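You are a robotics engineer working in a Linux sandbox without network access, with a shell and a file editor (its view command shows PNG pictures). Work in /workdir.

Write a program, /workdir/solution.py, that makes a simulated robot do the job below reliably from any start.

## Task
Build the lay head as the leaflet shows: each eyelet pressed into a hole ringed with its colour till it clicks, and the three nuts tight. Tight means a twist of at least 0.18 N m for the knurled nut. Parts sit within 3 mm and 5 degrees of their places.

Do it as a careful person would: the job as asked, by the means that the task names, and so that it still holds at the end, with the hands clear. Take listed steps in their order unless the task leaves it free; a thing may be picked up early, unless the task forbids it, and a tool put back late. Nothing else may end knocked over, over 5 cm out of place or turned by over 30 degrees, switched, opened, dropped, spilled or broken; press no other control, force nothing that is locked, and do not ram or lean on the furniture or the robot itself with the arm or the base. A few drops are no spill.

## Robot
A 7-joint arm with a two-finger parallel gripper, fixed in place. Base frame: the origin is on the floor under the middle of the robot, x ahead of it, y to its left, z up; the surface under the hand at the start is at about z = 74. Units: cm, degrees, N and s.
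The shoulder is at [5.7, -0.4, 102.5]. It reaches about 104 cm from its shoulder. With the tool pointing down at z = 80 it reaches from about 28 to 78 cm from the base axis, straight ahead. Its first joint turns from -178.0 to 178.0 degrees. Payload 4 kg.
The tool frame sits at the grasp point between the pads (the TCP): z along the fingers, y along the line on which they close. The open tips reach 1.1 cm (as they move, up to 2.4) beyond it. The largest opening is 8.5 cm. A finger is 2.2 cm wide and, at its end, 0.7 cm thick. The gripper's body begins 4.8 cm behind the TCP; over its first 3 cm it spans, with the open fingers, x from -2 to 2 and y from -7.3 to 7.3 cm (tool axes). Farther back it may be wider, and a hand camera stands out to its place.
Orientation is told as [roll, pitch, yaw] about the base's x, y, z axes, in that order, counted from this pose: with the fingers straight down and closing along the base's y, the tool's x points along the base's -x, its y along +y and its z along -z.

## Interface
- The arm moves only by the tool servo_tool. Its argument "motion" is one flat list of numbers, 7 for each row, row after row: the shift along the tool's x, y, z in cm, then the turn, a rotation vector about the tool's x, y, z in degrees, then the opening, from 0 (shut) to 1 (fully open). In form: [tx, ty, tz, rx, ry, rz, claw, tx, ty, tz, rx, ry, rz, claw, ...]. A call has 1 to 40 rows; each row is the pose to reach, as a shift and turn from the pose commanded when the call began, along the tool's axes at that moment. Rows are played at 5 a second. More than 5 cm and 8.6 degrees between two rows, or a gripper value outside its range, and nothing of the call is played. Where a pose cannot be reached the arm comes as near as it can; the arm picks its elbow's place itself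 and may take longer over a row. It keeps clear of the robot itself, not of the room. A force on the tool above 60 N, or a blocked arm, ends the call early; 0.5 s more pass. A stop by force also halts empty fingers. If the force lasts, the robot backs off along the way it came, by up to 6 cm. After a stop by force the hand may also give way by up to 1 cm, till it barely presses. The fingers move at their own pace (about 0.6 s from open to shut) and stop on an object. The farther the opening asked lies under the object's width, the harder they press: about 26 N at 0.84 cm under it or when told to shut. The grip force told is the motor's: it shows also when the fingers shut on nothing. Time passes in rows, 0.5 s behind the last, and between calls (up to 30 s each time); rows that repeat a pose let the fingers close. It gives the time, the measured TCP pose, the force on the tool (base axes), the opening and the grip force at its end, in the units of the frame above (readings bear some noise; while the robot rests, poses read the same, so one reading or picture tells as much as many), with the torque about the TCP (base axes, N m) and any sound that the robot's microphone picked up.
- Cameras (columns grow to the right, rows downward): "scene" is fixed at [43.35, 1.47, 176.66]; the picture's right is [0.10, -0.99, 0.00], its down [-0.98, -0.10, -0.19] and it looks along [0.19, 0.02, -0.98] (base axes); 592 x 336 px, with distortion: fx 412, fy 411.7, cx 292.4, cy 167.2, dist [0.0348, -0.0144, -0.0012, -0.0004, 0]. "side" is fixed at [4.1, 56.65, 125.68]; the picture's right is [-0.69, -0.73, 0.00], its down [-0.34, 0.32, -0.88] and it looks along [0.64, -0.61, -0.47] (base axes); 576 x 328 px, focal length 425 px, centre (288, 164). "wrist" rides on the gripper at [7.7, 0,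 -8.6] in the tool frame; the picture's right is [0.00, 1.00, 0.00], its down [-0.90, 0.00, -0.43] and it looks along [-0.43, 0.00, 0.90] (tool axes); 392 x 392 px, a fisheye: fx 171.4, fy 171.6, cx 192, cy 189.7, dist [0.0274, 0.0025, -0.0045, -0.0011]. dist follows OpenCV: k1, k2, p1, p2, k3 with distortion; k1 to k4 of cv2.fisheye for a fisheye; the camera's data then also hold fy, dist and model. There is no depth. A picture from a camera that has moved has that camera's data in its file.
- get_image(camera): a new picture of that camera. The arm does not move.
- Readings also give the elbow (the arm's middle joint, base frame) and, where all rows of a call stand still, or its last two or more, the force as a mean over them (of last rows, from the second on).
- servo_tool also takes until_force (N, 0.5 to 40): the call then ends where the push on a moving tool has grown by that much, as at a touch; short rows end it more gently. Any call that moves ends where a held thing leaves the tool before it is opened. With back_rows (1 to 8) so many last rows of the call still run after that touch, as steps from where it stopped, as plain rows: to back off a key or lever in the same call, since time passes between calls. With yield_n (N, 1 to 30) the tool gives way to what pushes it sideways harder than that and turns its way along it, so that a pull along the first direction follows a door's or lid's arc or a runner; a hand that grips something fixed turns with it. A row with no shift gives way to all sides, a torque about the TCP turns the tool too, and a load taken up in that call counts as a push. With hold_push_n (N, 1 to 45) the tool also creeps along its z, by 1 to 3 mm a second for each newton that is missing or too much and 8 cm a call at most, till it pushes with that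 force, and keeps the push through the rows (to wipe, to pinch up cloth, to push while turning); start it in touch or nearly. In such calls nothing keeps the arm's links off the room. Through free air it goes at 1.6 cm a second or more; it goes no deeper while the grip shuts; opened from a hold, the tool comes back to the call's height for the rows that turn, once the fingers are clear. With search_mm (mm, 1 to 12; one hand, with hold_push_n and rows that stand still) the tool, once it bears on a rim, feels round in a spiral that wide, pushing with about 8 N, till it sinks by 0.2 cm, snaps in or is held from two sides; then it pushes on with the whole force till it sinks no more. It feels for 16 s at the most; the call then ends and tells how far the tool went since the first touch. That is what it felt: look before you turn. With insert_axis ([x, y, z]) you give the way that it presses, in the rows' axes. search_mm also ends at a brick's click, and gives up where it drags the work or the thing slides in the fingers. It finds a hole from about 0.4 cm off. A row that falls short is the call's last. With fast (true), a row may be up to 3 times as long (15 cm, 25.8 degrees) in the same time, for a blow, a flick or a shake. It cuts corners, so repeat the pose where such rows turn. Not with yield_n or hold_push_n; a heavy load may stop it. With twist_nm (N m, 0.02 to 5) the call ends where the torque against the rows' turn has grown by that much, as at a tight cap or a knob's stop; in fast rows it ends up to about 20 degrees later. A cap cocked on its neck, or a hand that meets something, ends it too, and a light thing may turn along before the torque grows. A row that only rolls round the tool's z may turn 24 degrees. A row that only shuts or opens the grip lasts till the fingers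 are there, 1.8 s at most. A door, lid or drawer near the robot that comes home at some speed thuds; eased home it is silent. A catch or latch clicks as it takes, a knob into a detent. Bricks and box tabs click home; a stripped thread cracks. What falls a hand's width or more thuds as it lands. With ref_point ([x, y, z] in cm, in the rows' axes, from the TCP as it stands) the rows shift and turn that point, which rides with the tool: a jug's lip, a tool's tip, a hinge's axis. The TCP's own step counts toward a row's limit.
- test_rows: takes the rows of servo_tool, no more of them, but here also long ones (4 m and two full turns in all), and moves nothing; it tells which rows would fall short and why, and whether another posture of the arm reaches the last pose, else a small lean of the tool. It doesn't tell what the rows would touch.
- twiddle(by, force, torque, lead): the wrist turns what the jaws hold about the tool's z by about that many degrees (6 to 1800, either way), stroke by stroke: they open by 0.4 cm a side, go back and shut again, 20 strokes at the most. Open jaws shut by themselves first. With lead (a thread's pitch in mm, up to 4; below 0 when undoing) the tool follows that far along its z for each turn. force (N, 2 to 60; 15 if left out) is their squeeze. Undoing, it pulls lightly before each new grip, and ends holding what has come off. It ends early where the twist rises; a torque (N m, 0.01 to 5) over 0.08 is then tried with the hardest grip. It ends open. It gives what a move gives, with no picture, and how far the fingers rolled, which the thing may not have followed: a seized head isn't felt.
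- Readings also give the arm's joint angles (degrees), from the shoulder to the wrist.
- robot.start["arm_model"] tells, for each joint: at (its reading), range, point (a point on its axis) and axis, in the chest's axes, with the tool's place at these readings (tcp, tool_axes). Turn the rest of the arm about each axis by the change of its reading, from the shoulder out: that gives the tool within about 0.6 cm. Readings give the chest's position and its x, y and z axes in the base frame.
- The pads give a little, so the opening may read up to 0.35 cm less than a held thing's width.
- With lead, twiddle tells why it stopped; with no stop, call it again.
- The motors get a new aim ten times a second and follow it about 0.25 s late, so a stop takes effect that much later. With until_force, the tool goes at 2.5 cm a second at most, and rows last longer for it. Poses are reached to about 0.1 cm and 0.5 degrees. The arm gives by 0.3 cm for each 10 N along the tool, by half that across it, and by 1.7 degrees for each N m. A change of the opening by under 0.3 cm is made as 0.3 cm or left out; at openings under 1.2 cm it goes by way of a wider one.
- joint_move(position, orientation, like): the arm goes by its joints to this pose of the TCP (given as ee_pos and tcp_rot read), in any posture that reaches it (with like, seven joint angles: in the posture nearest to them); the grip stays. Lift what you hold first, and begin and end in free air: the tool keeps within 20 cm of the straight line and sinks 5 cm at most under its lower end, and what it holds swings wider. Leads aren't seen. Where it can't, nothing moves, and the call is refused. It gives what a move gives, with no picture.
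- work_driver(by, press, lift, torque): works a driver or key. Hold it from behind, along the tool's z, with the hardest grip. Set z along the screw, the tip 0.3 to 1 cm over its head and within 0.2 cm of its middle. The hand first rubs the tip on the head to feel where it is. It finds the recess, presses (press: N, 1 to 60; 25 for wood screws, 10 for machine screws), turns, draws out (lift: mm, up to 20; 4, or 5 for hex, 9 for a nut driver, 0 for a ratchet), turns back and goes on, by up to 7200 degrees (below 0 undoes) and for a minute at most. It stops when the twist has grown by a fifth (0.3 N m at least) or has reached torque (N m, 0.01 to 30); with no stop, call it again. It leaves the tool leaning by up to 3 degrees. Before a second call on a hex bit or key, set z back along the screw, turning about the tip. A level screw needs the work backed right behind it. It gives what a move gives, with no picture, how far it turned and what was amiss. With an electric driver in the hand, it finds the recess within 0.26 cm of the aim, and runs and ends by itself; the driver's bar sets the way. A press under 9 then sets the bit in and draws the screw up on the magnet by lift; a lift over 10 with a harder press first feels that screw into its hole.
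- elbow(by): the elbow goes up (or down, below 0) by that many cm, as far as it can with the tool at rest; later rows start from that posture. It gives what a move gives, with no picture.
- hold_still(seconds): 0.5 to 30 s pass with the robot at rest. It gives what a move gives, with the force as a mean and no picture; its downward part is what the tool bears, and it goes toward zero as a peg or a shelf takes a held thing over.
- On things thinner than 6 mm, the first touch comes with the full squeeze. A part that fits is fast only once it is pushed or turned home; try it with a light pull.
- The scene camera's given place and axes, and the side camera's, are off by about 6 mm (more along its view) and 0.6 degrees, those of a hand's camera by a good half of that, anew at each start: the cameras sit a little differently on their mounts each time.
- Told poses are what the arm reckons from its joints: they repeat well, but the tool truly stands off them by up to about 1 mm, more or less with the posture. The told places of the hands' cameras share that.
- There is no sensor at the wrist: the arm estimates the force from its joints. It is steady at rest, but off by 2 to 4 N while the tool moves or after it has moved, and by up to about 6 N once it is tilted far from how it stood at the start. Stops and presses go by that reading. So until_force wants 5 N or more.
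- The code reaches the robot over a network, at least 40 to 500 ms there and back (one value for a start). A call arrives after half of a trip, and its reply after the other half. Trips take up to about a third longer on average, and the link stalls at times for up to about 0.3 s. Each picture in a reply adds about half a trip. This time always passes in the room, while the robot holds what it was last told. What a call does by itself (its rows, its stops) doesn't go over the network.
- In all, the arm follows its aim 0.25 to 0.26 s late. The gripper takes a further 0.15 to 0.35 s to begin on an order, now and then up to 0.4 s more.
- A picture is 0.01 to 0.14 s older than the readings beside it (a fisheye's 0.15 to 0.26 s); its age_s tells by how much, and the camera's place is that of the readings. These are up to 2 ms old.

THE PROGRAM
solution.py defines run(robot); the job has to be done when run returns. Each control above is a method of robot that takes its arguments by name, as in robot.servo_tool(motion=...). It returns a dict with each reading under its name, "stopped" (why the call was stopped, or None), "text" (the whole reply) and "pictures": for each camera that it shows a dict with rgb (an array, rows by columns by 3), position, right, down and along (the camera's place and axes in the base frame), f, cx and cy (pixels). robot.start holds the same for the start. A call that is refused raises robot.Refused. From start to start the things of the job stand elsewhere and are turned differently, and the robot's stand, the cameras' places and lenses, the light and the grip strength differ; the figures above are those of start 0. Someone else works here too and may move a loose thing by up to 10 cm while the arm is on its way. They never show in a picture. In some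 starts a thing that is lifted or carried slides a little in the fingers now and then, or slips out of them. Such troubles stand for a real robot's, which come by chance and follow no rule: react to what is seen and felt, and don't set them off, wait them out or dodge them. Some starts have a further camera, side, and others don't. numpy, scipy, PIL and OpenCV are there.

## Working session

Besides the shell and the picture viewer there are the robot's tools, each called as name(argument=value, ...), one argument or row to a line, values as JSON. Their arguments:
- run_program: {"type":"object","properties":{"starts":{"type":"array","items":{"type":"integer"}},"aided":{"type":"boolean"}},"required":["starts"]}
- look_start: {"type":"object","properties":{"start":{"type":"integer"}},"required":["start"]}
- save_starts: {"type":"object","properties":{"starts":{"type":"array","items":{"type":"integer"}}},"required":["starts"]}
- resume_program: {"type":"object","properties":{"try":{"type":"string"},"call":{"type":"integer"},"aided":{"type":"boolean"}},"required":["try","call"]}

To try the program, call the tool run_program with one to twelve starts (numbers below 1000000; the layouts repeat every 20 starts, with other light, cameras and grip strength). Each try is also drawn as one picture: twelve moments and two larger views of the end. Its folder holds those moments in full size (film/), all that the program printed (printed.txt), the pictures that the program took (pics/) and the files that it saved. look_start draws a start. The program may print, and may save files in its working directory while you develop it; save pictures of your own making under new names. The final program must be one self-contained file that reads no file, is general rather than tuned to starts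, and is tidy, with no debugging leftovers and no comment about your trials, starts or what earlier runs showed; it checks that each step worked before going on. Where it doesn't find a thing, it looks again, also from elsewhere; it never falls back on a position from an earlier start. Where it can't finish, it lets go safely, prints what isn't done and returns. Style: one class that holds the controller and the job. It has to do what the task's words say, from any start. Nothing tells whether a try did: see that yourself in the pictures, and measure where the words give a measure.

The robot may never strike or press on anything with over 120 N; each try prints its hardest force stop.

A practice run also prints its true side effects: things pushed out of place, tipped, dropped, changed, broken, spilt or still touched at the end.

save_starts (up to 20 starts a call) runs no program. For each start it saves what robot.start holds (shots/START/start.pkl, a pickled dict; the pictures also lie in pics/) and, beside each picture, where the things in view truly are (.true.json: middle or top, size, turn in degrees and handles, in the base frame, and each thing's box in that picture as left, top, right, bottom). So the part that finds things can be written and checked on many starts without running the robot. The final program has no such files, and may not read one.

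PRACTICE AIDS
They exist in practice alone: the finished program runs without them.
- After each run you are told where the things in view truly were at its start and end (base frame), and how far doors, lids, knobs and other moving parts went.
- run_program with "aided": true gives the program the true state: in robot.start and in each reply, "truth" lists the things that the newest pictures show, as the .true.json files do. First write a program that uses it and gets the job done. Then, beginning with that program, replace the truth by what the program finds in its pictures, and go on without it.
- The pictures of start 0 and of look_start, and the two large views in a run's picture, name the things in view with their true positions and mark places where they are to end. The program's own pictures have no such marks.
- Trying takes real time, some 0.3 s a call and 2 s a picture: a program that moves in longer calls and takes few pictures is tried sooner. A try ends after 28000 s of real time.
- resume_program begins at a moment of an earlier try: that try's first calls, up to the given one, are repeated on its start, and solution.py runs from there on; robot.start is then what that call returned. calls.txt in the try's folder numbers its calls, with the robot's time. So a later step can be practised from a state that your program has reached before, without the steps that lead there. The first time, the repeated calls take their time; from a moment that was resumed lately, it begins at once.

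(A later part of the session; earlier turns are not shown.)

View /tmp/a.png

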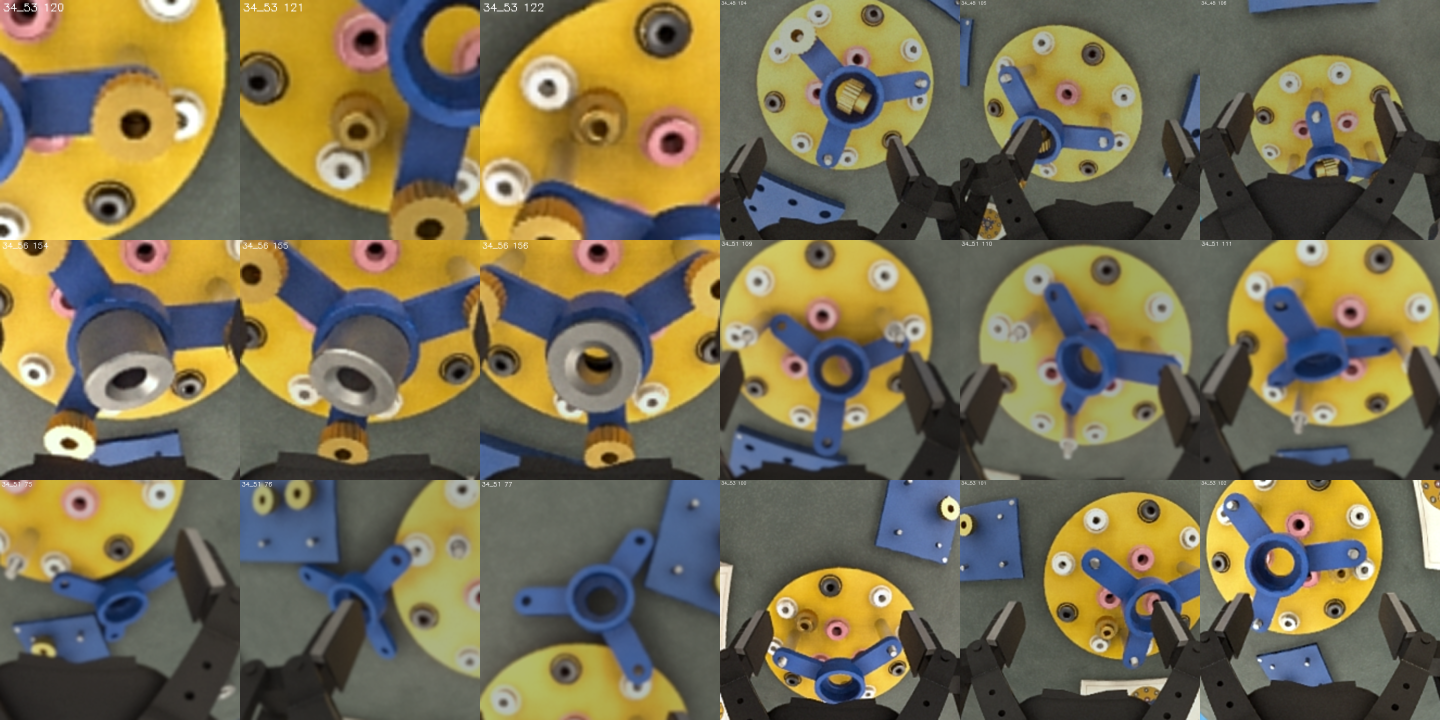

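```bash
cd /workdir; ls dev; wc -l solution.py dev/p*.py; cat dev/mk.sh; grep -n "PLATE_RADIUS" dev/p*.py
```

```text
ba0.py
base.py
col1.py
crop.py
ed.py
geo.py
lg.sh
meas.py
meas2.py
mk.sh
p1_head.py
p2_vision.py
p2b_stray.py
p3_ctrl.py
p3_v1.py.bak
p3_v2.py.bak
p4_test.py
show.py
slips.py
solution_v029.py
st1.py
st2.py
st3.py
sum.py
t1.py
t10.py
t11.py
t12.py
t13.py
t14.py
t15.py
t2.py
t3.py
t4.py
t5.py
t6.py
t7.py
t8.py
t9.py
tail_log.py
vt.py
x_drop.py
x_drop2.py
x_drop3.py
x_lie.py
x_nut.py
x_reach.py
x_res.py
x_torque.py
x_walk.py
  1564 solution.py
   264 dev/p1_head.py
   394 dev/p2_vision.py
   203 dev/p2b_stray.py
   703 dev/p3_ctrl.py
     5 dev/p4_test.py
  3133 total
#!/bin/bash
# mk.sh [clean|extra file]
cd /workdir
if [ "$1" = clean ]; then cat dev/p1_head.py dev/p2_vision.py dev/p2b_stray.py dev/p3_ctrl.py > solution.py
else cat dev/p1_head.py dev/p2_vision.py dev/p2b_stray.py dev/p3_ctrl.py $1 dev/tail_log.py > solution.py; fi
cd /tmp && python3 -c "exec(open('/workdir/solution.py').read())" && wc -l /workdir/solution.py
dev/p1_head.py:35:PLATE_RADIUS, PLATE_HEIGHT = 11.0, 2.2
dev/p2_vision.py:176:    rim = circle(0 * UP, PLATE_RADIUS, OUTLINE, -YELLOWNESS)
dev/p2_vision.py:357:    for centre, _ in find_circles(view, (PLATE_RADIUS,), z, least=0.15)[:3]:
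dev/p2_vision.py:358:        if is_yellow(ring_colour(view, centre, PLATE_RADIUS - 0.5)):
dev/p2b_stray.py:173:    if level_distance(middle, plate) < PLATE_RADIUS - 1 and middle[2] < plate[2] + 0.4 - 0.8 * (kind in EYELETS):
dev/p2b_stray.py:175:    levels = [top[2] for top, radius, _ in [(plate, PLATE_RADIUS, PLATE_HEIGHT), *known]
dev/p2b_stray.py:185:                       for top, radius, height in [(plate, PLATE_RADIUS, PLATE_HEIGHT), *known]]
dev/p2b_stray.py:198:        unmistakable = kind == "nut" and level_distance(spot, plate) > PLATE_RADIUS + 1.5
dev/p3_ctrl.py:219:                if level_distance(on_level(view.eye, item.pose[0], self.plate[0][2]), self.plate[0]) > PLATE_RADIUS]
dev/p3_ctrl.py:258:        if level_distance(near, self.plate[0]) > PLATE_RADIUS:
dev/p3_ctrl.py:259:            rim = self.plate[0] + polar(PLATE_RADIUS - 0.6, np.arange(0, 360, 6))
dev/p3_ctrl.py:548:        point = self.plate[0] - polar(PLATE_RADIUS + 11, bearing(self.plate[0]))
```

```bash
cd /workdir; sed -n 1,520p solution.py
```

```text
"""Builds the lay head: eyelets, spacers, die carrier, nuts and closing die, in the leaflet's order.

All places come from the wrist camera, whose mount is first calibrated on the lay plate.
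Units: cm, degrees, N. A pose is a pair (position, rotation matrix) in the base frame; a stance is a
pose of the hand, written as (x, y, z, yaw, tilt).
"""
from functools import partial
from itertools import islice, product
from types import SimpleNamespace

import cv2
import numpy as np
from scipy.optimize import least_squares
from scipy.spatial.transform import Rotation

UP = np.array([0.0, 0.0, 1.0])
FINGERS_DOWN = np.diag([-1.0, 1.0, -1.0])

# The arm and its hand.
SHOULDER = np.array([6.0, 0.0, 102.5])
WRIST_TO_TCP = 30.95
LEAST_REACH, EASY_REACH, FULL_REACH = 34.0, 72.0, 73.2      # shoulder to wrist
NEAREST_PART, FARTHEST_PART = 27.0, 90.0                    # from the shoulder, level
WORK_POSTURE = [-35, 50, -80, 85, -130, -90, -40]           # wrist flipped, so that joint 7 is mid-range
STIFFNESS = 18.0                                            # N per cm that the arm gives
LEAST_TILT, MOST_TILT = -16, 54                             # close to the table; 10 more with a tall part
FULL_GAP, PAD_HALF_WIDTH = 8.5, 1.1
LENS = np.array([7.7, 0.0, -8.68])
LENS_AXES = np.array([[0.0, 1.0, 0.0], [-0.90259, 0.0, -0.43051], [-0.43051, 0.0, 0.90259]])

TABLE_LEVEL = 74.0                                          # roughly; a touch on the plate refines it
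TRAY_HEIGHT = 0.8

# The lay plate; its frame is in the middle of its top face, with x towards a stud.
PLATE_RADIUS, PLATE_HEIGHT = 11.0, 2.2
STUD_CIRCLE, STUD_RADIUS, STUD_HEIGHT = 6.4, 0.4, 6.5
STUDS = [(STUD_CIRCLE, a) for a in (0, 120, 240)]
HOLES = [(3.4, a) for a in (60, 180, 300)] + [(9.0, a) for a in range(20, 360, 40)]
RING_RADII, RING_HALF_WIDTH = [1.5] * 3 + [1.25] * 9, 0.13
ARM_THICKNESS, ARM_HALF_WIDTH = 0.8, 1.15

# The loose parts; a part's frame is in the middle of its top face. Each is a head (its radius and
# depth) on a stem (its radius). grip: how far the finger tips go down it; stored: its top above the
# table; seat: its top above the plate once fitted; entry: how far above that it meets its hole or stud.
FIELDS = ("count", "radius", "bore", "head", "stem", "height", "grip", "stored", "seat", "entry")
PARTS = {kind: SimpleNamespace(**dict(zip(FIELDS, values))) for kind, values in {
    "pink":    (3, 1.30, 0.63, 0.80, 0.80, 1.70, 0.68, 2.40, 0.80, 0.9),
    "white":   (6, 1.05, 0.42, 0.80, 0.60, 1.70, 0.68, 2.40, 0.80, 0.9),
    "black":   (3, 1.05, 0.42, 0.80, 0.60, 1.70, 0.68, 2.40, 0.80, 0.9),
    "spacer":  (3, 0.80, 0.43, 5.00, 0.80, 5.00, 2.40, 5.80, 5.00, 6.5),
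    "carrier": (1, 2.58, 2.06, 1.40, 2.58, 2.20, 1.25, 2.20, 7.20, 1.5),
    "nut":     (3, 1.39, 0.46, 1.35, 0.85, 2.15, 1.10, 2.95, 7.95, 0.7),
    "die":     (1, 2.00, 1.15, 2.80, 2.00, 2.80, 1.20, 2.80, 8.60, 1.4),
}.items()}
EYELETS = ("pink", "white", "black")
STEEL = ("spacer", "die")                                   # polished, and alike at both ends

TRIES = 8                                                   # of each step
NUT_PITCH, NUT_TORQUE = 1.25, 0.3                           # mm, N m

TABLE_COLOUR = np.array([100.0, 104.0, 94.0])               # pictures are balanced to this
YELLOWNESS = np.array([0.5, 0.5, -1.0])
BRIGHTNESS = np.array([0.5, 0.7, 0.5])
EDGE_STRENGTH = 4.5                                         # grey levels per pixel


# ---------------------------------------------------------------- geometry

def turn(vector):
    return Rotation.from_rotvec(vector, degrees=True).as_matrix()


def polar(radius, angle, z=0.0):
    angle = np.radians(angle)
    return np.stack(np.broadcast_arrays(radius * np.cos(angle), radius * np.sin(angle), z), -1)


def hand_rotation(yaw, tilt=0.0):
    """Fingers down, tilted away from the camera about the closing line, then turned by yaw."""
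    return turn([0, 0, yaw]) @ turn([0, -tilt, 0]) @ FINGERS_DOWN


def pose_of(stance):
    return np.array(stance[:3], float), hand_rotation(*stance[3:])


def stance_of(pose, yaw_near):
    (x, y, z), rotation = pose
    yaw = np.degrees(np.arctan2(-rotation[0, 1], rotation[1, 1]))
    tilt = np.degrees(np.arctan2(rotation[:, 2] @ polar(1.0, yaw), -rotation[2, 2]))
    return np.array([x, y, z, yaw_near + wrapped(yaw - yaw_near, 360), tilt])


def raised(stance, height):
    return stance + [0, 0, height, 0, 0]


def steps_between(start, goal, step):
    """The stances that lead to a goal by even steps, short enough for rows."""
    change = goal - start
    count = max(np.linalg.norm(change[:3]) / step, np.linalg.norm(change[3:]) / 7, 1)
    return list(np.linspace(start, goal, int(np.ceil(count - 1e-6)) + 1)[1:])


def wrapped(angle, period):
    return (angle + period / 2) % period - period / 2


def bearing(point):
    return np.degrees(np.arctan2(point[1], point[0] - SHOULDER[0]))


def drawn_in(point, distance):
    """The point, or the one towards it at that level distance from the shoulder if that is nearer."""
    return np.r_[(SHOULDER + polar(min(level_distance(point, SHOULDER), distance), bearing(point)))[:2], point[2]]


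def heading(rotation):
    return np.degrees(np.arctan2(rotation[1, 0], rotation[0, 0]))


def lean(rotation):
    return np.degrees(np.arccos(np.clip(rotation[2, 2], -1, 1)))


def apply(pose, points):
    return pose[0] + np.asarray(points, float) @ pose[1].T


def compose(first, second):
    return apply(first, second[0]), first[1] @ second[1]


def inverse(pose):
    return -pose[0] @ pose[1], pose[1].T


def relative(pose, points):
    return (np.asarray(points, float) - pose[0]) @ pose[1]


def level_distance(a, b):
    return np.linalg.norm((np.asarray(a) - b)[..., :2], axis=-1)


def on_level(eye, point, z):
    """Where the line of sight through a point meets the level z."""
    return eye + (point - eye) * (z - eye[2]) / (point[2] - eye[2])


def same_part(first, second):
    return first.kind == second.kind and level_distance(first.pose[0], second.pose[0]) < 0.8


def tip_length(gap):
    """How far the finger tips reach beyond the TCP at this opening."""
    return np.interp(gap, [0, 1.7, 2.5, 3.83, 5.12, 6.8, 8.5], [2.37, 2.42, 2.37, 2.25, 2.06, 1.68, 1.06])


def wrist_of(stance):
    """The wrist's place as seen from the shoulder."""
    return stance[:3] - WRIST_TO_TCP * hand_rotation(*stance[3:])[:, 2] - SHOULDER


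def reach(stance):
    return np.linalg.norm(wrist_of(stance))


def within_reach(stance):
    """The stance, drawn level towards the shoulder if the arm cannot get there."""
    wrist = wrist_of(stance)
    share = np.sqrt(FULL_REACH ** 2 - wrist[2] ** 2) / np.hypot(*wrist[:2])
    return stance + np.r_[wrist[:2] * min(share - 1, 0), 0, 0, 0]


def plan_grasp(kind, tilt, twist=0.0):
    """An upright part's pose in the tool frame; twist is the part's heading less the hand's yaw."""
    part, level = PARTS[kind], hand_rotation(0, tilt).T
    depth = max(part.grip - PAD_HALF_WIDTH * abs(np.sin(np.radians(tilt))), 0.65 * part.grip)
    return tip_length(2 * part.radius) * UP + depth * level[:, 2], level @ turn([0, 0, twist])


def grasp_angles(grasp):
    """The tilt at which the hand holds the part upright, and the part's twist."""
    tilt = np.degrees(np.arctan2(-grasp[1][0, 2], -grasp[1][2, 2]))
    return tilt, heading(hand_rotation(0, tilt) @ grasp[1])


def holding_stance(grasp, top, yaw):
    tilt, _ = grasp_angles(grasp)
    return np.r_[top - hand_rotation(yaw, tilt) @ grasp[0], yaw, tilt]


def hand_boxes(gap):
    """The hand as boxes (low corner, high corner) in the tool frame, for its half with y > 0."""
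    half, tip = gap / 2, tip_length(gap)
    return np.array([
        [[-1.1, half, tip - 3.8], [1.1, half + 0.75, tip]],
        [[-0.9, half, tip - 4.0], [0.9, half + 1.55, tip - 0.5]],
        [[-2.0, max(half - 1.2, 0), -5.0], [2.0, half + 3.2, tip - 3.7]],
        [[-2.0, 0, -8.0], [2.0, 7.0, -4.0]],
        [[-4.2, 0, -16.0], [4.2, 5.0, -7.0]],
    ])


def hand_clearance(tool, gap, obstacles):
    """The least distance between the hand with its camera and spheres (x, y, z, radius)."""
    boxes = np.concatenate([hand_boxes(gap), [[[5.0, 0, -13.0], [11.0, 2.2, -7.6]]]])
    points = relative(tool, obstacles[:, :3])
    points[:, 1] = np.abs(points[:, 1])
    outside = np.maximum(np.maximum(boxes[:, None, 0] - points, points - boxes[:, None, 1]), 0)
    return (np.linalg.norm(outside, axis=-1) - obstacles[:, 3]).min()


def size_of(kind):
    return max(2 * PARTS[kind].radius, PARTS[kind].height)


def span_of(kind):
    """How far a part reaches from its middle."""
    return STUD_CIRCLE + ARM_HALF_WIDTH if kind == "carrier" else size_of(kind) / 2


def lowest(kind, pose):
    """The level of a part's lowest point."""
    part, (top, rotation) = PARTS[kind], pose
    return min(top[2] - depth * rotation[2, 2] - radius * np.hypot(*rotation[:2, 2])
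               for depth, radius in ((0, part.radius), (part.head, part.radius), (part.height, part.stem)))


def plan_turn(kind, pose, yaw, tilt):
    """How a hand at these angles takes a part that lies anyhow, and how far it can turn it up.

    The plan holds the stance, the part's width between the fingers, how far their tips go below the
    point held, the tilt that brings the part nearest to upright and the lean that is left then.
    """
    part, rotation = PARTS[kind], hand_rotation(yaw, tilt)
    ahead, across, up = pose[1][:, 2] @ turn([0, 0, yaw])
    width = 2 * part.radius * np.hypot(ahead, up) + part.height * abs(across)
    held = apply(pose, -UP * (min(part.head / 2, 1.2) if abs(across) < 0.5 else part.height / 2))
    depth = min(held[2] - lowest(kind, pose) - PAD_HALF_WIDTH * abs(rotation[2, 0]), 1.0)
    place = held + (depth / -rotation[2, 2] - tip_length(width)) * rotation[:, 2]
    forward = wrapped(np.degrees(np.arctan2(ahead, up)) - 40, 360) + 40
    last = np.clip(tilt + forward, LEAST_TILT, MOST_TILT + 10 * (part.height > 4))
    left = np.degrees(np.arccos(np.hypot(ahead, up) * np.cos(np.radians(tilt + forward - last)) - 1e-9))
    return SimpleNamespace(stance=np.r_[place, yaw, tilt], width=width, depth=depth, last=last, left=left)


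def cylinders(kind, pose):
    """Upright cylinders (top, radius, height) that together fill a part."""
    part = PARTS[kind]
    if kind != "carrier":
        return [(pose[0], part.radius, part.height)]
    return [(pose[0], part.radius, part.height)] + [
        (apply(pose, polar(radius, angle, -part.head)), ARM_HALF_WIDTH, ARM_THICKNESS)
        for _, angle in STUDS for radius in np.linspace(2.8, STUD_CIRCLE, 5)]


def post(top, radius, height):
    """Spheres that stand for an upright cylinder."""
    rim = polar(max(radius - 0.3, 0), np.arange(0, 360, 30))
    return np.array([[*(top + point - depth * UP), 0.3]
                     for depth in np.arange(0.3, max(height, 0.4), 0.7) for point in rim])


# ---------------------------------------------------------------- pictures

def make_view(picture, tool, gap, mount):
    """A colour-balanced wrist picture with its gradients and the pose it was taken from."""
    image = picture["rgb"].astype(np.float32)
    pixels = image[20:200, 40:-40].reshape(-1, 3)
    high, low = pixels.max(1), pixels.min(1)
    dull = pixels[(high - low < 0.3 * high) & (high > 35) & (high < 200)]
    if len(dull) > 500:
        image *= (TABLE_COLOUR / np.median(dull, 0)).astype(np.float32)
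    smooth = cv2.GaussianBlur(image, (0, 0), 0.6)
    view = SimpleNamespace(image=image, tool=tool, gap=gap, solids=[], dist=np.array(picture["dist"]),
                           focal=np.array([picture["f"], picture["fy"]]),
                           centre=np.array([picture["cx"], picture["cy"]]),
                           gradient=[cv2.Scharr(smooth, -1, *d, scale=1 / 32) for d in ((1, 0), (0, 1))])
    set_mount(view, mount)
    return view


def set_mount(view, mount):
    """Places the lens; mount is its shift and turn from the nominal place, in the tool frame."""
    view.eye = apply(view.tool, LENS + mount[:3])
    view.axes = LENS_AXES @ turn(mount[3:]).T @ view.tool[1].T


def project(view, points):
    local = (np.asarray(points, float) - view.eye) @ view.axes.T
    across = np.hypot(local[..., 0], local[..., 1]) + 1e-9
    angle = np.arctan2(across, local[..., 2])
    bent = angle * np.polyval([*view.dist[::-1], 1.0], np.minimum(angle, 1.4) ** 2)
    return local[..., :2] * (bent / across)[..., None] * view.focal + view.centre


def sample(image, pixels):
    grid = pixels.reshape(-1, pixels.shape[-2], 2).astype(np.float32)
    values = cv2.remap(image, grid, None, cv2.INTER_CUBIC, borderMode=cv2.BORDER_REPLICATE)
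    return values.reshape(*pixels.shape[:-1], -1)


def in_sight(view, points):
    """Which points lie within the picture and are hidden neither by the hand nor by the view's solids."""
    ray = points - view.eye
    seen = ray @ view.axes[2] > 0.5 * np.linalg.norm(ray, axis=-1)
    if view.solids:
        seen &= ~hidden(points.reshape(-1, 3), view.eye, view.solids).reshape(seen.shape)
    eye, ray = relative(view.tool, view.eye), ray @ view.tool[1] + 1e-9
    for side in ([1, 1, 1], [1, -1, 1]):
        for box in hand_boxes(view.gap) * side:
            first, second = (box[0] - eye) / ray, (box[1] - eye) / ray
            enter, leave = np.minimum(first, second).max(-1), np.maximum(first, second).min(-1)
            seen &= (enter > leave) | (enter > 1) | (leave < 0)
    return seen


def colour_at(view, points):
    """The median colour at those of the points that are in sight."""
    seen = in_sight(view, points)
    if seen.sum() < 3:
        return np.full(3, np.nan)
    return np.median(sample(view.image, project(view, points[seen])), 0)


def ring_colour(view, centre, radius):
    return colour_at(view, centre + polar(radius, np.arange(0, 360, 15)))


def is_yellow(colour):
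    red, green, blue = np.moveaxis(colour, -1, 0)
    return (red > 1.3 * blue) & (green > 1.2 * blue) & (red > 70)


def is_blue(colour):
    red, green, blue = np.moveaxis(colour, -1, 0)
    return (blue > 1.35 * red) & (blue > 1.12 * green)


def has_colour(view, kind, pose):
    """Whether the colours on a part's top and in its bore are those of its kind; glare may bleach the top."""
    part = PARTS[kind]
    top, bore = (colour_at(view, apply(pose, polar(radius, np.arange(0, 360, 15))))
                 for radius in ((part.radius + part.bore) / 2, 0.55 * part.bore))
    if kind == "nut":
        return is_yellow(top) and bore[1] < 0.7 * top[1]
    if kind == "carrier":
        return is_blue(top)
    if is_yellow(top) or is_blue(top + 15):
        return False
    if top[0] > 1.15 * top[1] + 5 or bore[0] > bore[1] + 17:
        return kind == "pink" and top[0] > 120
    return {"white": top[1] > 165 and bore[1] > 55, "black": top[1] < 155 and bore[1] < min(top[1], 80),
            "pink": False}.get(kind, top[1] > 60 and bore[1] < 0.8 * top[1])


def plan_view(view, z, step):
    """The picture as seen from above on the level z: (image, places, which are in sight)."""
    half = 1.25 * (view.eye[2] - z)
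    axis = np.arange(-half, half, step)
    places = np.stack(np.meshgrid(view.eye[0] + axis, view.eye[1] + axis, [z], indexing="ij"), -1)[:, :, 0]
    seen = in_sight(view, places[::4, ::4]).repeat(4, 0).repeat(4, 1)[:len(axis), :len(axis)]
    return sample(view.image, project(view, places)), places, seen


def find_circles(view, radii, z, least=0.3):
    """The centres of concentric level circles at height z, the clearest first, with their scores."""
    step = max(0.1, radii[0] / 22)
    image, places, seen = plan_view(view, z, step)
    pixel = (view.eye[2] - z) / view.focal[0] / step
    image = cv2.GaussianBlur(image, (0, 0), max(0.6 * pixel, 0.7))
    gx, gy = (cv2.Scharr(image, -1, *d, scale=max(pixel, 1) / 32) for d in ((0, 1), (1, 0)))
    weight = seen / ((gx * gx + gy * gy).sum(-1) + (1.5 * EDGE_STRENGTH) ** 2)
    field = [(gx * gx - gy * gy).sum(-1) * weight, 2 * (gx * gy).sum(-1) * weight]
    size = int(radii[0] / step) + 3
    x, y = np.mgrid[-size:size + 1, -size:size + 1]
    rings = sum(np.exp(-2 * (np.hypot(x, y) - radius / step) ** 2) for radius in radii)
    doubled = 2 * np.arctan2(y, x)
    score = sum(cv2.filter2D(part, -1, rings * wave(doubled) / rings.sum(), borderType=cv2.BORDER_CONSTANT)
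                for part, wave in zip(field, (np.cos, np.sin)))
    peaks = (score >= cv2.dilate(score, np.ones((size, size)))) & (score > least) & seen
    order = np.argsort(-score[peaks])
    return list(zip(places[peaks][order], score[peaks][order]))


# ---------------------------------------------------------------- edge models
# A model maps the lens's place to (edges, solids). An edge point is a row: place, tangent, outward
# normal, the colour weights of a signal that rises outwards (zero: any change of colour), and a
# group. Glare and blur shift the edges of a group alike. Group RIDGE is the middle of a painted line.
# A solid is an upright cylinder (x, y, bottom, top, radius) that may hide edges.

RIDGE, OUTLINE, BORE, SIDE, BRIGHT, DARK = range(6)


def circle(centre, radius, group=OUTLINE, signal=(0, 0, 0), angles=None):
    if angles is None:
        angles = np.linspace(0, 360, int(np.clip(32 * radius, 20, 160)), endpoint=False)
    outward = polar(1.0, angles)
    return np.hstack([centre + radius * outward, polar(1.0, angles + 90), outward,
                      np.tile([*signal, group], (len(angles), 1))])


def line(start, end, outward, count, group=OUTLINE):
    along = (end - start) / np.linalg.norm(end - start)
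    return np.hstack([np.linspace(start, end, count), np.tile([*along, *outward, 0, 0, 0, group], (count, 1))])


def flanks(radius, top, bottom, eye, density):
    """The two straight edges of an upright cylinder, with so many points to a centimetre."""
    distance = np.hypot(*eye[:2])
    if distance < 2 * radius:
        return []
    sides = polar(1.0, np.degrees(np.arctan2(eye[1], eye[0]) + np.array([-1, 1]) * np.arccos(radius / distance)))
    return [line(radius * side + top * UP, radius * side + bottom * UP, side, 2 + int(density * (top - bottom)), SIDE)
            for side in sides]


def part_model(kind, eye):
    """The edges of a loose part, for a lens at eye in the part's frame."""
    part = PARTS[kind]
    edges = [circle(0 * UP, part.radius), circle(0 * UP, part.bore, BORE)]
    solids = [(0, 0, -part.head, 0, part.radius), (0, 0, -part.height, -part.head, part.stem)]
    if kind == "carrier":
        for _, angle in STUDS:
            hole, side = polar(STUD_CIRCLE, angle, -part.head), polar(1.0, angle + 90)
            edges += [circle(hole, 0.43, BORE), circle(hole, ARM_HALF_WIDTH, angles=angle + np.linspace(-90, 90, 13))]
            edges += [line(polar(3.0, angle, -part.head) + s * ARM_HALF_WIDTH * side,
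                           hole + s * ARM_HALF_WIDTH * side, s * side, 12) for s in (-1, 1)]
        return np.vstack(edges), solids
    if kind == "die":
        return np.vstack(edges), solids
    edges += [circle(-part.head * UP, part.radius, SIDE), *flanks(part.radius, 0, -part.head, eye, 2)]
    return np.vstack(edges), solids


def plate_model(eye, eyelets, solids):
    """The plate's rim and painted rings, and the heads of the eyelets (kind, seat) that are in."""
    rim = circle(0 * UP, PLATE_RADIUS, OUTLINE, -YELLOWNESS)
    edges = [rim[((eye - rim[:, :3]) * rim[:, 6:9]).sum(1) < 0.5]]
    for hole, radius in zip(HOLES, RING_RADII):
        centre = polar(*hole)
        kind = next((kind for kind, seat in eyelets if level_distance(seat[0], centre) < 0.5), None)
        if kind is None:
            edges.append(circle(centre, radius, RIDGE, YELLOWNESS))
            continue
        part, group = PARTS[kind], DARK if kind == "black" else BRIGHT
        top = circle(centre + part.head * UP, part.radius, group, YELLOWNESS)
        behind = eye + (top[:, :3] - eye) * eye[2] / (eye[2] - part.head)
        edges += [circle(centre, radius + RING_HALF_WIDTH, group, YELLOWNESS),
                  top[level_distance(behind, centre) > radius + RING_HALF_WIDTH + 0.05]]
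        solids = solids + [(*centre[:2], 0, part.head, part.radius + 0.15)]
    return np.vstack(edges), solids


def hidden(points, eye, solids):
    """Which points have one of the solids between them and the eye."""
    x, y, bottom, top, radius = np.array(solids, float).T[:, :, None]
    ray = eye - points + 1e-9
    low, high = (bottom + 0.03 - points[:, 2]) / ray[:, 2], (top - 0.03 - points[:, 2]) / ray[:, 2]
    enter, leave = np.maximum(np.minimum(low, high), 0), np.minimum(np.maximum(low, high), 1)
    dx, dy = points[:, 0] - x, points[:, 1] - y
    nearest = np.clip(-(dx * ray[:, 0] + dy * ray[:, 1]) / (ray[:, :2] ** 2).sum(1), enter, leave)
    return ((enter < leave) & (np.hypot(dx + nearest * ray[:, 0], dy + nearest * ray[:, 1]) < radius - 0.03)).any(0)


def visible_edges(view, model, pose):
    """The model's edge points in sight, with their pixels and their normals in the picture."""
    eye = relative(pose, view.eye)
    edges, solids = model(eye)
    edges = edges[~hidden(edges[:, :3], eye, solids) & in_sight(view, apply(pose, edges[:, :3]))]
    pixels, along, outward = (project(view, apply(pose, edges[:, :3] + 0.01 * shift))
                              for shift in (0, edges[:, 3:6], edges[:, 6:9]))
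    normals = (along - pixels)[:, ::-1] * [1, -1]
    normals *= np.where(((outward - pixels) * normals).sum(1) < 0, -1, 1)[:, None]
    return edges, pixels, normals / (np.linalg.norm(normals, axis=1, keepdims=True) + 1e-12)


def edge_response(view, edges, normals, pixels):
    """How strongly the picture changes across each edge point, at a row of pixels for each."""
    def change(places):
        return sum(sample(view.gradient[i], places) * normals[:, i, None, None] for i in (0, 1))

    ridge, signal = edges[:, 12, None, None] == RIDGE, edges[:, None, 9:12]
    beside = 1.5 * ridge * normals[:, None]
    across = change(pixels + beside)
    if ridge.any():
        across = np.where(ridge, (across - change(pixels - beside)) / 2, across)
    return np.where(signal.any(-1), (across * signal).sum(-1), np.linalg.norm(across, axis=-1))


def match_edges(view, edges, pixels, normals, span):
    """The nearest clear edge across each point: its offset in pixels, and whether there is one."""
    offsets = np.arange(-span - 0.25, span + 0.26, 0.25)
    response = edge_response(view, edges, normals, pixels[:, None] + offsets[:, None] * normals[:, None])
    before, middle, after = response[:, :-2], response[:, 1:-1], response[:, 2:]
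    peaks = (middle >= before) & (middle > after) & (middle > EDGE_STRENGTH)
    merit = peaks * np.sqrt(np.abs(middle)) * np.exp(-(offsets[1:-1] / span) ** 2)
    best = np.arange(len(edges)), merit.argmax(1)
    fraction = 0.5 * (before - after)[best] / np.minimum((before - 2 * middle + after)[best], -1e-6)
    return offsets[1:-1][best[1]] + 0.25 * np.clip(fraction, -1, 1), peaks[best]


def shift_scores(view, edges, pixels, normals, shifts):
    """How well the edge points suit the picture, for each of some shifts in pixels."""
    response = edge_response(view, edges, normals, pixels[:, None] + shifts)
    return np.sqrt(np.clip(response, 0, 8 * EDGE_STRENGTH)).mean(0)


def misses(match, pose):
    """How many pixels each matched edge point lies off its edge."""
    return ((project(match.view, apply(pose, match.edges[:, :3])) - match.targets) * match.normals).sum(1)


def miss_slopes(match, pose):
    """How the misses change with the model's shift, with its turn and with the swell of each group."""
    points = apply(pose, match.edges[:, :3])
    moved = project(match.view, points + 0.001 * np.eye(3)[:, None]) - project(match.view, points)
    shift = 1000 * (moved * match.normals).sum(-1).T
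```

```bash
cd /workdir; sed -n 520,862p solution.py
```

```text
    shift = 1000 * (moved * match.normals).sum(-1).T
    return np.hstack([shift, np.radians(np.cross(points - pose[0], shift)), match.edges[:, 12:] == np.arange(6)])


def fit_edges(views, model, pose, freedom, search=0):
    """Moves a model onto the pictures' edges; freedom is how far (x, y, z, three turns) may plausibly go.

    With search, it first looks that many pixels around. The result holds the pose and, as quality,
    the share of the visible edge points that lie on an edge.
    """
    spread = np.r_[freedom, np.full(6, 0.25)]
    free, state = spread > 0, np.zeros(len(spread))

    def posed():
        return pose[0] + state[:3], turn(state[3:6]) @ pose[1]

    def swell(edges):
        return state[6 + edges[:, 12].astype(int)]

    def pair_up(view, span):
        edges, pixels, normals = visible_edges(view, model, posed())
        if len(edges) < 15:
            return None
        if span > 2:
            shifts = np.mgrid[-search:search + 0.1:0.7, -search:search + 0.1:0.7].reshape(2, -1).T
            found = np.full(len(edges), True)
            targets = pixels + shifts[shift_scores(view, edges, pixels, normals, shifts).argmax()]
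        else:
            pixels = pixels + swell(edges)[:, None] * normals
            offsets, found = match_edges(view, edges, pixels, normals, span)
            targets = pixels + offsets[:, None] * normals
        return SimpleNamespace(view=view, found=found, edges=edges[found], normals=normals[found],
                               targets=targets[found])

    for span in [6.0] * bool(search) + [2.0, 1.5, 1.25, 1.0]:
        matches = [pair_up(view, span) for view in views]
        if not all(matches):
            return SimpleNamespace(pose=pose, quality=0.0)
        miss = np.concatenate([misses(match, posed()) + swell(match.edges) for match in matches])
        slopes = np.vstack([miss_slopes(match, posed()) for match in matches])[:, free]
        step, prior = np.zeros(free.sum()), spread[free] ** -2.0
        for _ in range(6):
            weighted = slopes.T / ((0.3 * span + 0.2) ** 2 + (miss + slopes @ step) ** 2)
            step = -np.linalg.solve(weighted @ slopes + np.diag(prior), weighted @ miss + prior * state[free])
        state[free] += step
    for match in matches:
        match.targets -= swell(match.edges)[:, None] * match.normals
    return SimpleNamespace(pose=posed(), quality=np.mean([match.found.mean() for match in matches]), matches=matches)


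def fit_part(views, kind, pose, freedom, search=0):
    return fit_edges(views, lambda eye: part_model(kind, eye), pose, freedom, search)


def fit_in_fingers(view, kind, pose):
    """The fit of a held part, which may have slid down from where it was."""
    view = SimpleNamespace(**{**vars(view), "gap": FULL_GAP})
    fits = [fit_part([view], kind, (pose[0] - slide * UP, pose[1]), (0.03, 0.03, 0.2, 0, 0, 0))
            for slide in np.arange(-0.2, PARTS[kind].grip, 0.2)]
    return max(fits, key=lambda fit: fit.quality - 0.1 * abs(fit.pose[0][2] - pose[0][2]))


def carrier_heading(view, top):
    """Which way the carrier's arms point, and how much of them shows blue there."""
    angles = np.arange(-60, 60, 2.0)
    spokes = np.array([polar(r, angles + a + side, -PARTS["carrier"].head)
                       for _, a in STUDS for r in (4.0, 5.2) for side in (-8, 0, 8)]).swapaxes(0, 1)
    blue = is_blue(sample(view.image, project(view, top + spokes))).mean(1)
    mean = np.angle((blue * np.exp(3j * np.radians(angles))).sum(), deg=True) / 3
    return mean, blue.max() - blue.min()


def find_parts(view, kind, z):
    """The fits of all upright parts of a kind whose top is at about z."""
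    part, fits = PARTS[kind], []
    for top, _ in find_circles(view, (part.radius, part.bore), z)[:30]:
        if not has_colour(view, kind, (top, np.eye(3))):
            continue
        yaw, arms = carrier_heading(view, top) if kind == "carrier" else (0, 1)
        if arms > 0.5:
            freedom = (1, 1, 0.05, 0, 0, 5 * (kind == "carrier"))
            fits.append(fit_part([view], kind, (top, turn([0, 0, yaw])), freedom, search=2))
    return [fit for fit in fits if fit.quality > 0.75]


def find_stored_parts(view, table):
    """The parts of all kinds in a picture; where two claim one spot, a far larger or else the clearer one wins."""
    items = [SimpleNamespace(kind=kind, pose=fit.pose, quality=fit.quality, sightings=1)
             for kind, part in PARTS.items() for fit in find_parts(view, kind, table + part.stored)]
    rays = [item.pose[0] - view.eye for item in items]
    spots = [(ray / np.linalg.norm(ray), PARTS[item.kind].radius / np.linalg.norm(ray), item.quality)
             for item, ray in zip(items, rays)]
    return [item for item, (ray, size, quality) in zip(items, spots)
            if not any(np.linalg.norm(other_ray - ray) < other_size
                       and (other_size > 1.4 * size or other_size > size / 1.4 and other_quality > quality)
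                       for other_ray, other_size, other_quality in spots)]


def find_plate(view, z):
    """Rough poses of the plate, from its yellow disc and the pattern of its holes."""
    poses = []
    for centre, _ in find_circles(view, (PLATE_RADIUS,), z, least=0.15)[:3]:
        if is_yellow(ring_colour(view, centre, PLATE_RADIUS - 0.5)):
            angles = np.arange(-60, 60, 1.0)
            spots = np.array([polar(radius, angles + angle) + offset for radius, angle in HOLES
                              for offset in polar(1.1, np.arange(0, 360, 45))]
                             + [polar(radius, angles + angle) for radius, angle in HOLES] * 4).swapaxes(0, 1)
            colours = sample(view.image, project(view, centre + spots))
            other = (~is_yellow(colours) & in_sight(view, centre + spots)).mean(1)
            best = angles[np.convolve(np.tile(other, 3), np.hanning(11), "same")[120:240].argmax()]
            poses += [(centre, turn([0, 0, (best + step + 60) % 120 - 60])) for step in (0, 40, 80)]
    return poses


def adjust_mount(fits, plate):
    """The camera mount and plate pose that suit all the fits together, and the typical miss in pixels."""
    matches = [match for fit in fits for match in fit.matches]

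    def posed(values):
        return plate[0] + [*values[6:8], 0], turn([0, 0, values[8]]) @ plate[1]

    def errors(values):
        for match in matches:
            set_mount(match.view, values[:6])
        return np.concatenate([misses(match, posed(values)) for match in matches])

    best = least_squares(lambda values: np.r_[errors(values), 0.5 * values[:6]], np.zeros(9),
                         loss="soft_l1", f_scale=0.3).x
    return best[:6], posed(best), np.median(np.abs(errors(best)))


def ring_kinds(views, plate):
    """The colours of the painted rings, told against the yellow round them: three black, three pink."""
    red, green, _ = np.transpose([
        np.nanmean([ring_colour(view, centre, radius) - ring_colour(view, centre, radius + 0.45) for view in views], 0)
        for centre, radius in zip((apply(plate, polar(*hole)) for hole in HOLES), RING_RADII)])
    black = np.argsort(red)[:3]
    pink = [index for index in np.argsort(green - 0.5 * red) if index not in black][:3]
    return ["black" if index in black else "pink" if index in pink else "white" for index in range(len(HOLES))]


# ---------------------------------------------------------------- dropped parts

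def outline_model(kind, eye):
    """The outline and the bore of an eyelet or a nut in any attitude, for a lens at eye in the part's frame."""
    part = PARTS[kind]
    solids = [(0, 0, -part.head, 0, part.radius), (0, 0, -part.height, -part.head, part.stem)]
    edges = np.vstack([edge for _, _, bottom, top, radius in solids for edge in
                       (circle(top * UP, radius), circle(bottom * UP, radius), *flanks(radius, top, bottom, eye, 3.5))])
    edges = edges[~hidden(2 * (edges[:, :3] + 0.06 * edges[:, 6:9]) - eye, eye, solids)]
    ends = [z for z, facing in ((0, eye[2]), (-part.height, -eye[2])) if facing > 0.4 * np.linalg.norm(eye)]
    return np.vstack([edges] + [circle(z * UP, part.bore, BORE, BRIGHTNESS) for z in ends]), solids


def gleam_model(kind, up, eye):
    """The edges of the stripe in which a lying steel part mirrors the ceiling; up and eye are in the part's frame."""
    part = PARTS[kind]
    middle = np.angle(sum(np.exp(1j * np.arctan2(y, x)) for x, y, _ in (up, eye)), deg=True)
    edges = [line(polar(part.radius, middle + side), polar(part.radius, middle + side, -part.height),
                  polar(1.0, middle + 3 * side), int(5 * part.height), SIDE) for side in (-45, 45)]
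    edges += [circle(z * UP, part.radius, angles=middle + np.linspace(-35, 35, int(12 * part.radius)))
              for z in (0, -part.height)]
    return np.vstack(edges), [(0, 0, -part.height, 0, part.radius)]


def stray_model(kind, rotation):
    if kind == "carrier" or lean(rotation) < 1:
        return partial(part_model, kind)
    return partial(gleam_model, kind, rotation[2]) if kind in STEEL else partial(outline_model, kind)


def may_be(kind, colour):
    """Whether a colour could be that of a kind of part, however it lies."""
    red, green, blue = np.moveaxis(colour, -1, 0)
    if kind == "nut":
        return is_yellow(colour)
    if kind == "carrier":
        return is_blue(colour)
    if kind == "black":
        return (green < 150) & ~is_yellow(colour + 15) & ~is_blue(colour + 15)
    if kind == "pink":
        return (red > 135) & (blue > 0.75 * green) & (red > green + 8)
    return (red > 130) & (blue > 0.7 * green) & (red < 1.15 * green + 5)


def on_paper(view):
    """The pixels of the leaflet, with all that is printed on it."""
    bright = cv2.morphologyEx((view.image.min(-1) > 135).astype(np.uint8), cv2.MORPH_OPEN, np.ones((7, 7)))
    _, labels, statistics, _ = cv2.connectedComponentsWithStats(bright)
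    sheets = bright * (statistics[:, cv2.CC_STAT_AREA] > 1500)[labels]
    return cv2.morphologyEx(sheets, cv2.MORPH_CLOSE, cv2.getStructuringElement(cv2.MORPH_ELLIPSE, (91, 91))) > 0


def stray_mask(view, kind, known):
    """The pixels that stand out in a kind's colour, other than those on paper or on known cylinders."""
    around = cv2.medianBlur(np.clip(view.image, 0, 255).astype(np.uint8), 2 * int(20 * PARTS[kind].radius) + 1)
    coloured = (may_be(kind, view.image) & ~on_paper(view)).astype(np.float32)
    contrast = np.clip(np.linalg.norm(view.image - around, axis=-1) / 30 - 0.6, 0, 1)
    textured = np.linalg.norm(view.gradient, axis=(0, 3)) > 1.3 * EDGE_STRENGTH
    mask = np.maximum(coloured * contrast, cv2.erode(coloured, np.ones((7, 7))) * textured)
    for top, radius, height in known:
        rims = top + polar(radius + 0.2, np.arange(0, 360, 30), np.array([[0], [-height]])).reshape(-1, 3)
        cv2.fillConvexPoly(mask, cv2.convexHull(project(view, rims).round().astype(np.int32)), 0)
    return mask


def stray_spots(views, kind, centre, known):
    """The places round a point of the table at which the views agree on the kind's colour, the clearest first."""
    places = centre + np.moveaxis(np.mgrid[-18:18:0.25, -18:18:0.25, 0.8:10:0.4], 0, -1)
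    joint, count = 1.0, 0
    for view in views:
        blur = 0.3 * size_of(kind) * view.focal[0] / (view.eye[2] - centre[2])
        shares = sample(cv2.GaussianBlur(stray_mask(view, kind, known), (0, 0), blur), project(view, places))[..., 0]
        seen = in_sight(view, places[1::3, 1::3]).repeat(3, 0).repeat(3, 1)
        joint, count = joint * np.where(seen, np.maximum(shares, 0), 0.2), count + seen
    shares = joint ** (1 / len(views)) * (count > 1)
    level, share = shares.argmax(-1), shares.max(-1)
    peaks = (share >= cv2.dilate(share, np.ones((9, 9)))) & (share > 0.06)
    return places[(*np.nonzero(peaks), level[peaks])][np.argsort(-share[peaks])]


def showing(views, point):
    """The views that have a point in sight, if they are enough to place it; else all."""
    some = [view for view in views if in_sight(view, point)]
    return some if len(some) > 1 else views


def upright_spots(views, kind, levels, known):
    """The tops of the upright parts of a kind at about one of some levels, other than known things."""
    tops = [top for top, radius, _ in known if abs(radius - PARTS[kind].radius) < 0.3]
    for view, level in product(views, levels):
        for fit in find_parts(view, kind, level):
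            fit = fit_part(showing(views, fit.pose[0]), kind, fit.pose, (0.3, 0.3, 0.3, 0, 0, 0))
            if fit.quality > 0.65 and all(np.linalg.norm(top - fit.pose[0]) > 1 for top in tops):
                tops.append(fit.pose[0])
                yield fit.pose[0]


def attitudes(kind):
    """Rotations that cover the ways in which a part may come to rest, in groups of like lean."""
    if kind == "carrier":
        return [[turn(axis) @ turn([0, 0, yaw]) for yaw in range(0, 120, 6)]
                for axis in [0 * UP, *polar(14, np.arange(0, 360, 45))]]
    steps = {0: 360, 30: 45, 62: 20, 90: 12, 120: 30, 150: 60, 180: 360}
    return [[turn(polar(angle, side)) for side in range(0, 360, step)] for angle, step in steps.items()
            if angle <= 90 or kind not in STEEL]


def carrier_poses(views, spot):
    """Rough poses of the carrier near a spot: random trials close in on laying its edges round the blue."""
    random, edges = np.random.default_rng(0), part_model("carrier", None)[0][::2]
    outline, inside = edges[:, :3], edges[:, :3] - np.where(edges[:, 12:] == BORE, -0.2, 0.2) * edges[:, 6:9]
    blue = [np.maximum(is_blue(view.image), 0.6 * (view.image.max(-1) < 70)) for view in views]
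    edgy = [np.minimum(np.linalg.norm(view.gradient, axis=(0, 3)) / (2 * EDGE_STRENGTH), 1) for view in views]

    def merits(trials, blur):
        rotations = turn(trials[:, 3:])
        for view, *maps in zip(views, blue, edgy):
            shares = [sample(cv2.GaussianBlur(image, (0, 0), blur),
                             project(view, trials[:, None, :3] + points @ rotations.swapaxes(1, 2)))
                      for image, points in zip(maps, (inside, outline))]
            yield np.prod(shares, 0).mean((1, 2)) * (rotations[:, :, 2] @ (view.eye - spot))

    for yaw in range(0, 120, 20):
        middle, spread = np.r_[spot + UP, 0, 0, yaw], np.array([1.5, 1.5, 1.5, 15, 15, 15])
        for blur in np.geomspace(6, 0.7, 25):
            trials = random.normal(middle, spread, (400, 6))
            trials[:, :3] = np.clip(trials[:, :3], spot - 4, spot + 4)
            best = trials[np.argsort(-sum(merits(trials, blur)))[:40]]
            middle, spread = best.mean(0), 1.2 * best.std(0) + [0.03, 0.03, 0.03, 0.5, 0.5, 0.5]
        yield middle[:3], turn(middle[3:])


def fit_stray(views, kind, spot, table):
    """The best fit of a part at a spot, in whatever attitude; its quality counts only close matches."""
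    part = PARTS[kind]
    offsets = np.mgrid[-4:5, -4:5, -3:4].reshape(3, -1).T * [0.08, 0.08, 0.18] * size_of(kind) ** 0.7
    rings = polar((part.radius + part.bore) / 2, np.arange(0, 360, 20), np.array([[0], [-part.head / 2]]))

    def placed(rotation):
        top = spot + (part.head + part.height) / 4 * (1 - max(rotation[2, 2], 0)) * rotation[:, 2]
        scores = np.zeros(len(offsets))
        for view in views:
            seen = visible_edges(view, stray_model(kind, rotation), (top, rotation))
            if len(seen[0]):
                scores += shift_scores(view, *seen, project(view, spot + offsets) - project(view, spot))
        scores *= lowest(kind, (top, rotation)) + offsets[:, 2] > table - 0.3
        return [(scores[level].max(), (top + offsets[level][scores[level].argmax()], rotation))
                for level in (offsets[:, 2] < -0.4, np.abs(offsets[:, 2]) <= 0.4, offsets[:, 2] > 0.4)]

    def refined(pose):
        model, tilt = stray_model(kind, pose[1]), 10 * (lean(pose[1]) > 1)
        for _ in range(2):
            fit = fit_edges(views, model, pose, (0.5, 0.5, 0.5, tilt, tilt, 10))
            pose = fit.pose
        coloured = [may_be(kind, sample(view.image, project(view, apply(pose, rings)))) for view in views]
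        if not fit.quality or np.mean(coloured, (0, 2)).max() < 0.55 or lowest(kind, pose) < table - 0.35:
            return SimpleNamespace(pose=pose, quality=0.0)
        close = [np.exp(-2 * misses(match, pose) ** 2).sum() / len(match.found) for match in fit.matches]
        return SimpleNamespace(pose=pose, quality=np.mean(close))

    starts = [pose for group in attitudes(kind)
              for _, pose in sorted(sum(map(placed, group), []), key=lambda pair: -pair[0])[:4]]
    if kind == "carrier":
        starts += carrier_poses(views, spot)
    return max(map(refined, starts), key=lambda fit: fit.quality + 0.03 * (lean(fit.pose[1]) < 1))


def is_supported(kind, pose, plate, known):
    """Whether a part in this pose rests on the table, a tray, the plate or a known thing that can bear it."""
    middle = apply(pose, -PARTS[kind].height / 2 * UP)
    if level_distance(middle, plate) < PLATE_RADIUS - 1 and middle[2] < plate[2] + 0.4 - 0.8 * (kind in EYELETS):
        return False
    levels = [top[2] for top, radius, _ in [(plate, PLATE_RADIUS, PLATE_HEIGHT), *known]
              if (radius > 1 or kind == "carrier") and level_distance(top, middle) < radius + span_of(kind)]
    return lowest(kind, pose) < max([plate[2] - PLATE_HEIGHT + TRAY_HEIGHT, *levels]) + 0.6


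def find_strays(views, kind, near, plate, known, seat):
    """Fits of the parts of a kind that have fallen on a seat or rest anyhow near a point, the surest first."""
    part, table = PARTS[kind], plate[2] - PLATE_HEIGHT
    for view in views:
        view.solids = [(*top[:2], top[2] - height, top[2], radius)
                       for top, radius, height in [(plate, PLATE_RADIUS, PLATE_HEIGHT), *known]]
    for rise in (0, part.entry):
        fit = fit_part(views, kind, (seat[0] + rise * UP, seat[1]), (0.1, 0.1, 0.3, 0, 0, 2 * (kind == "carrier")))
        if fit.quality > 0.7 and (kind not in EYELETS or all(has_colour(view, kind, fit.pose) for view in views)):
            return [fit]
    levels = [*(table + part.height + np.array([0, TRAY_HEIGHT, PLATE_HEIGHT])), seat[0][2]]
    spots = [*upright_spots(views, kind, levels, known),
             *stray_spots(views, kind, np.r_[drawn_in(near, 72)[:2], table], known)]
    fits = []
    for spot in [spot for spot in spots if NEAREST_PART < level_distance(spot, SHOULDER) < FARTHEST_PART][:10]:
        if any(level_distance(spot, fit.pose[0]) < span_of(kind) for fit in fits):
            continue
        fit = fit_stray(showing(views, spot), kind, spot, table)
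        unmistakable = kind == "nut" and level_distance(spot, plate) > PLATE_RADIUS + 1.5
        if fit.quality > (0.35 if unmistakable else 0.52) and is_supported(kind, fit.pose, plate, known):
            fits.append(fit)
            if fit.quality - 0.01 * level_distance(spot, near) > 0.7:
                break
    return sorted(fits, key=lambda fit: 0.01 * level_distance(fit.pose[0], near) - fit.quality)
```

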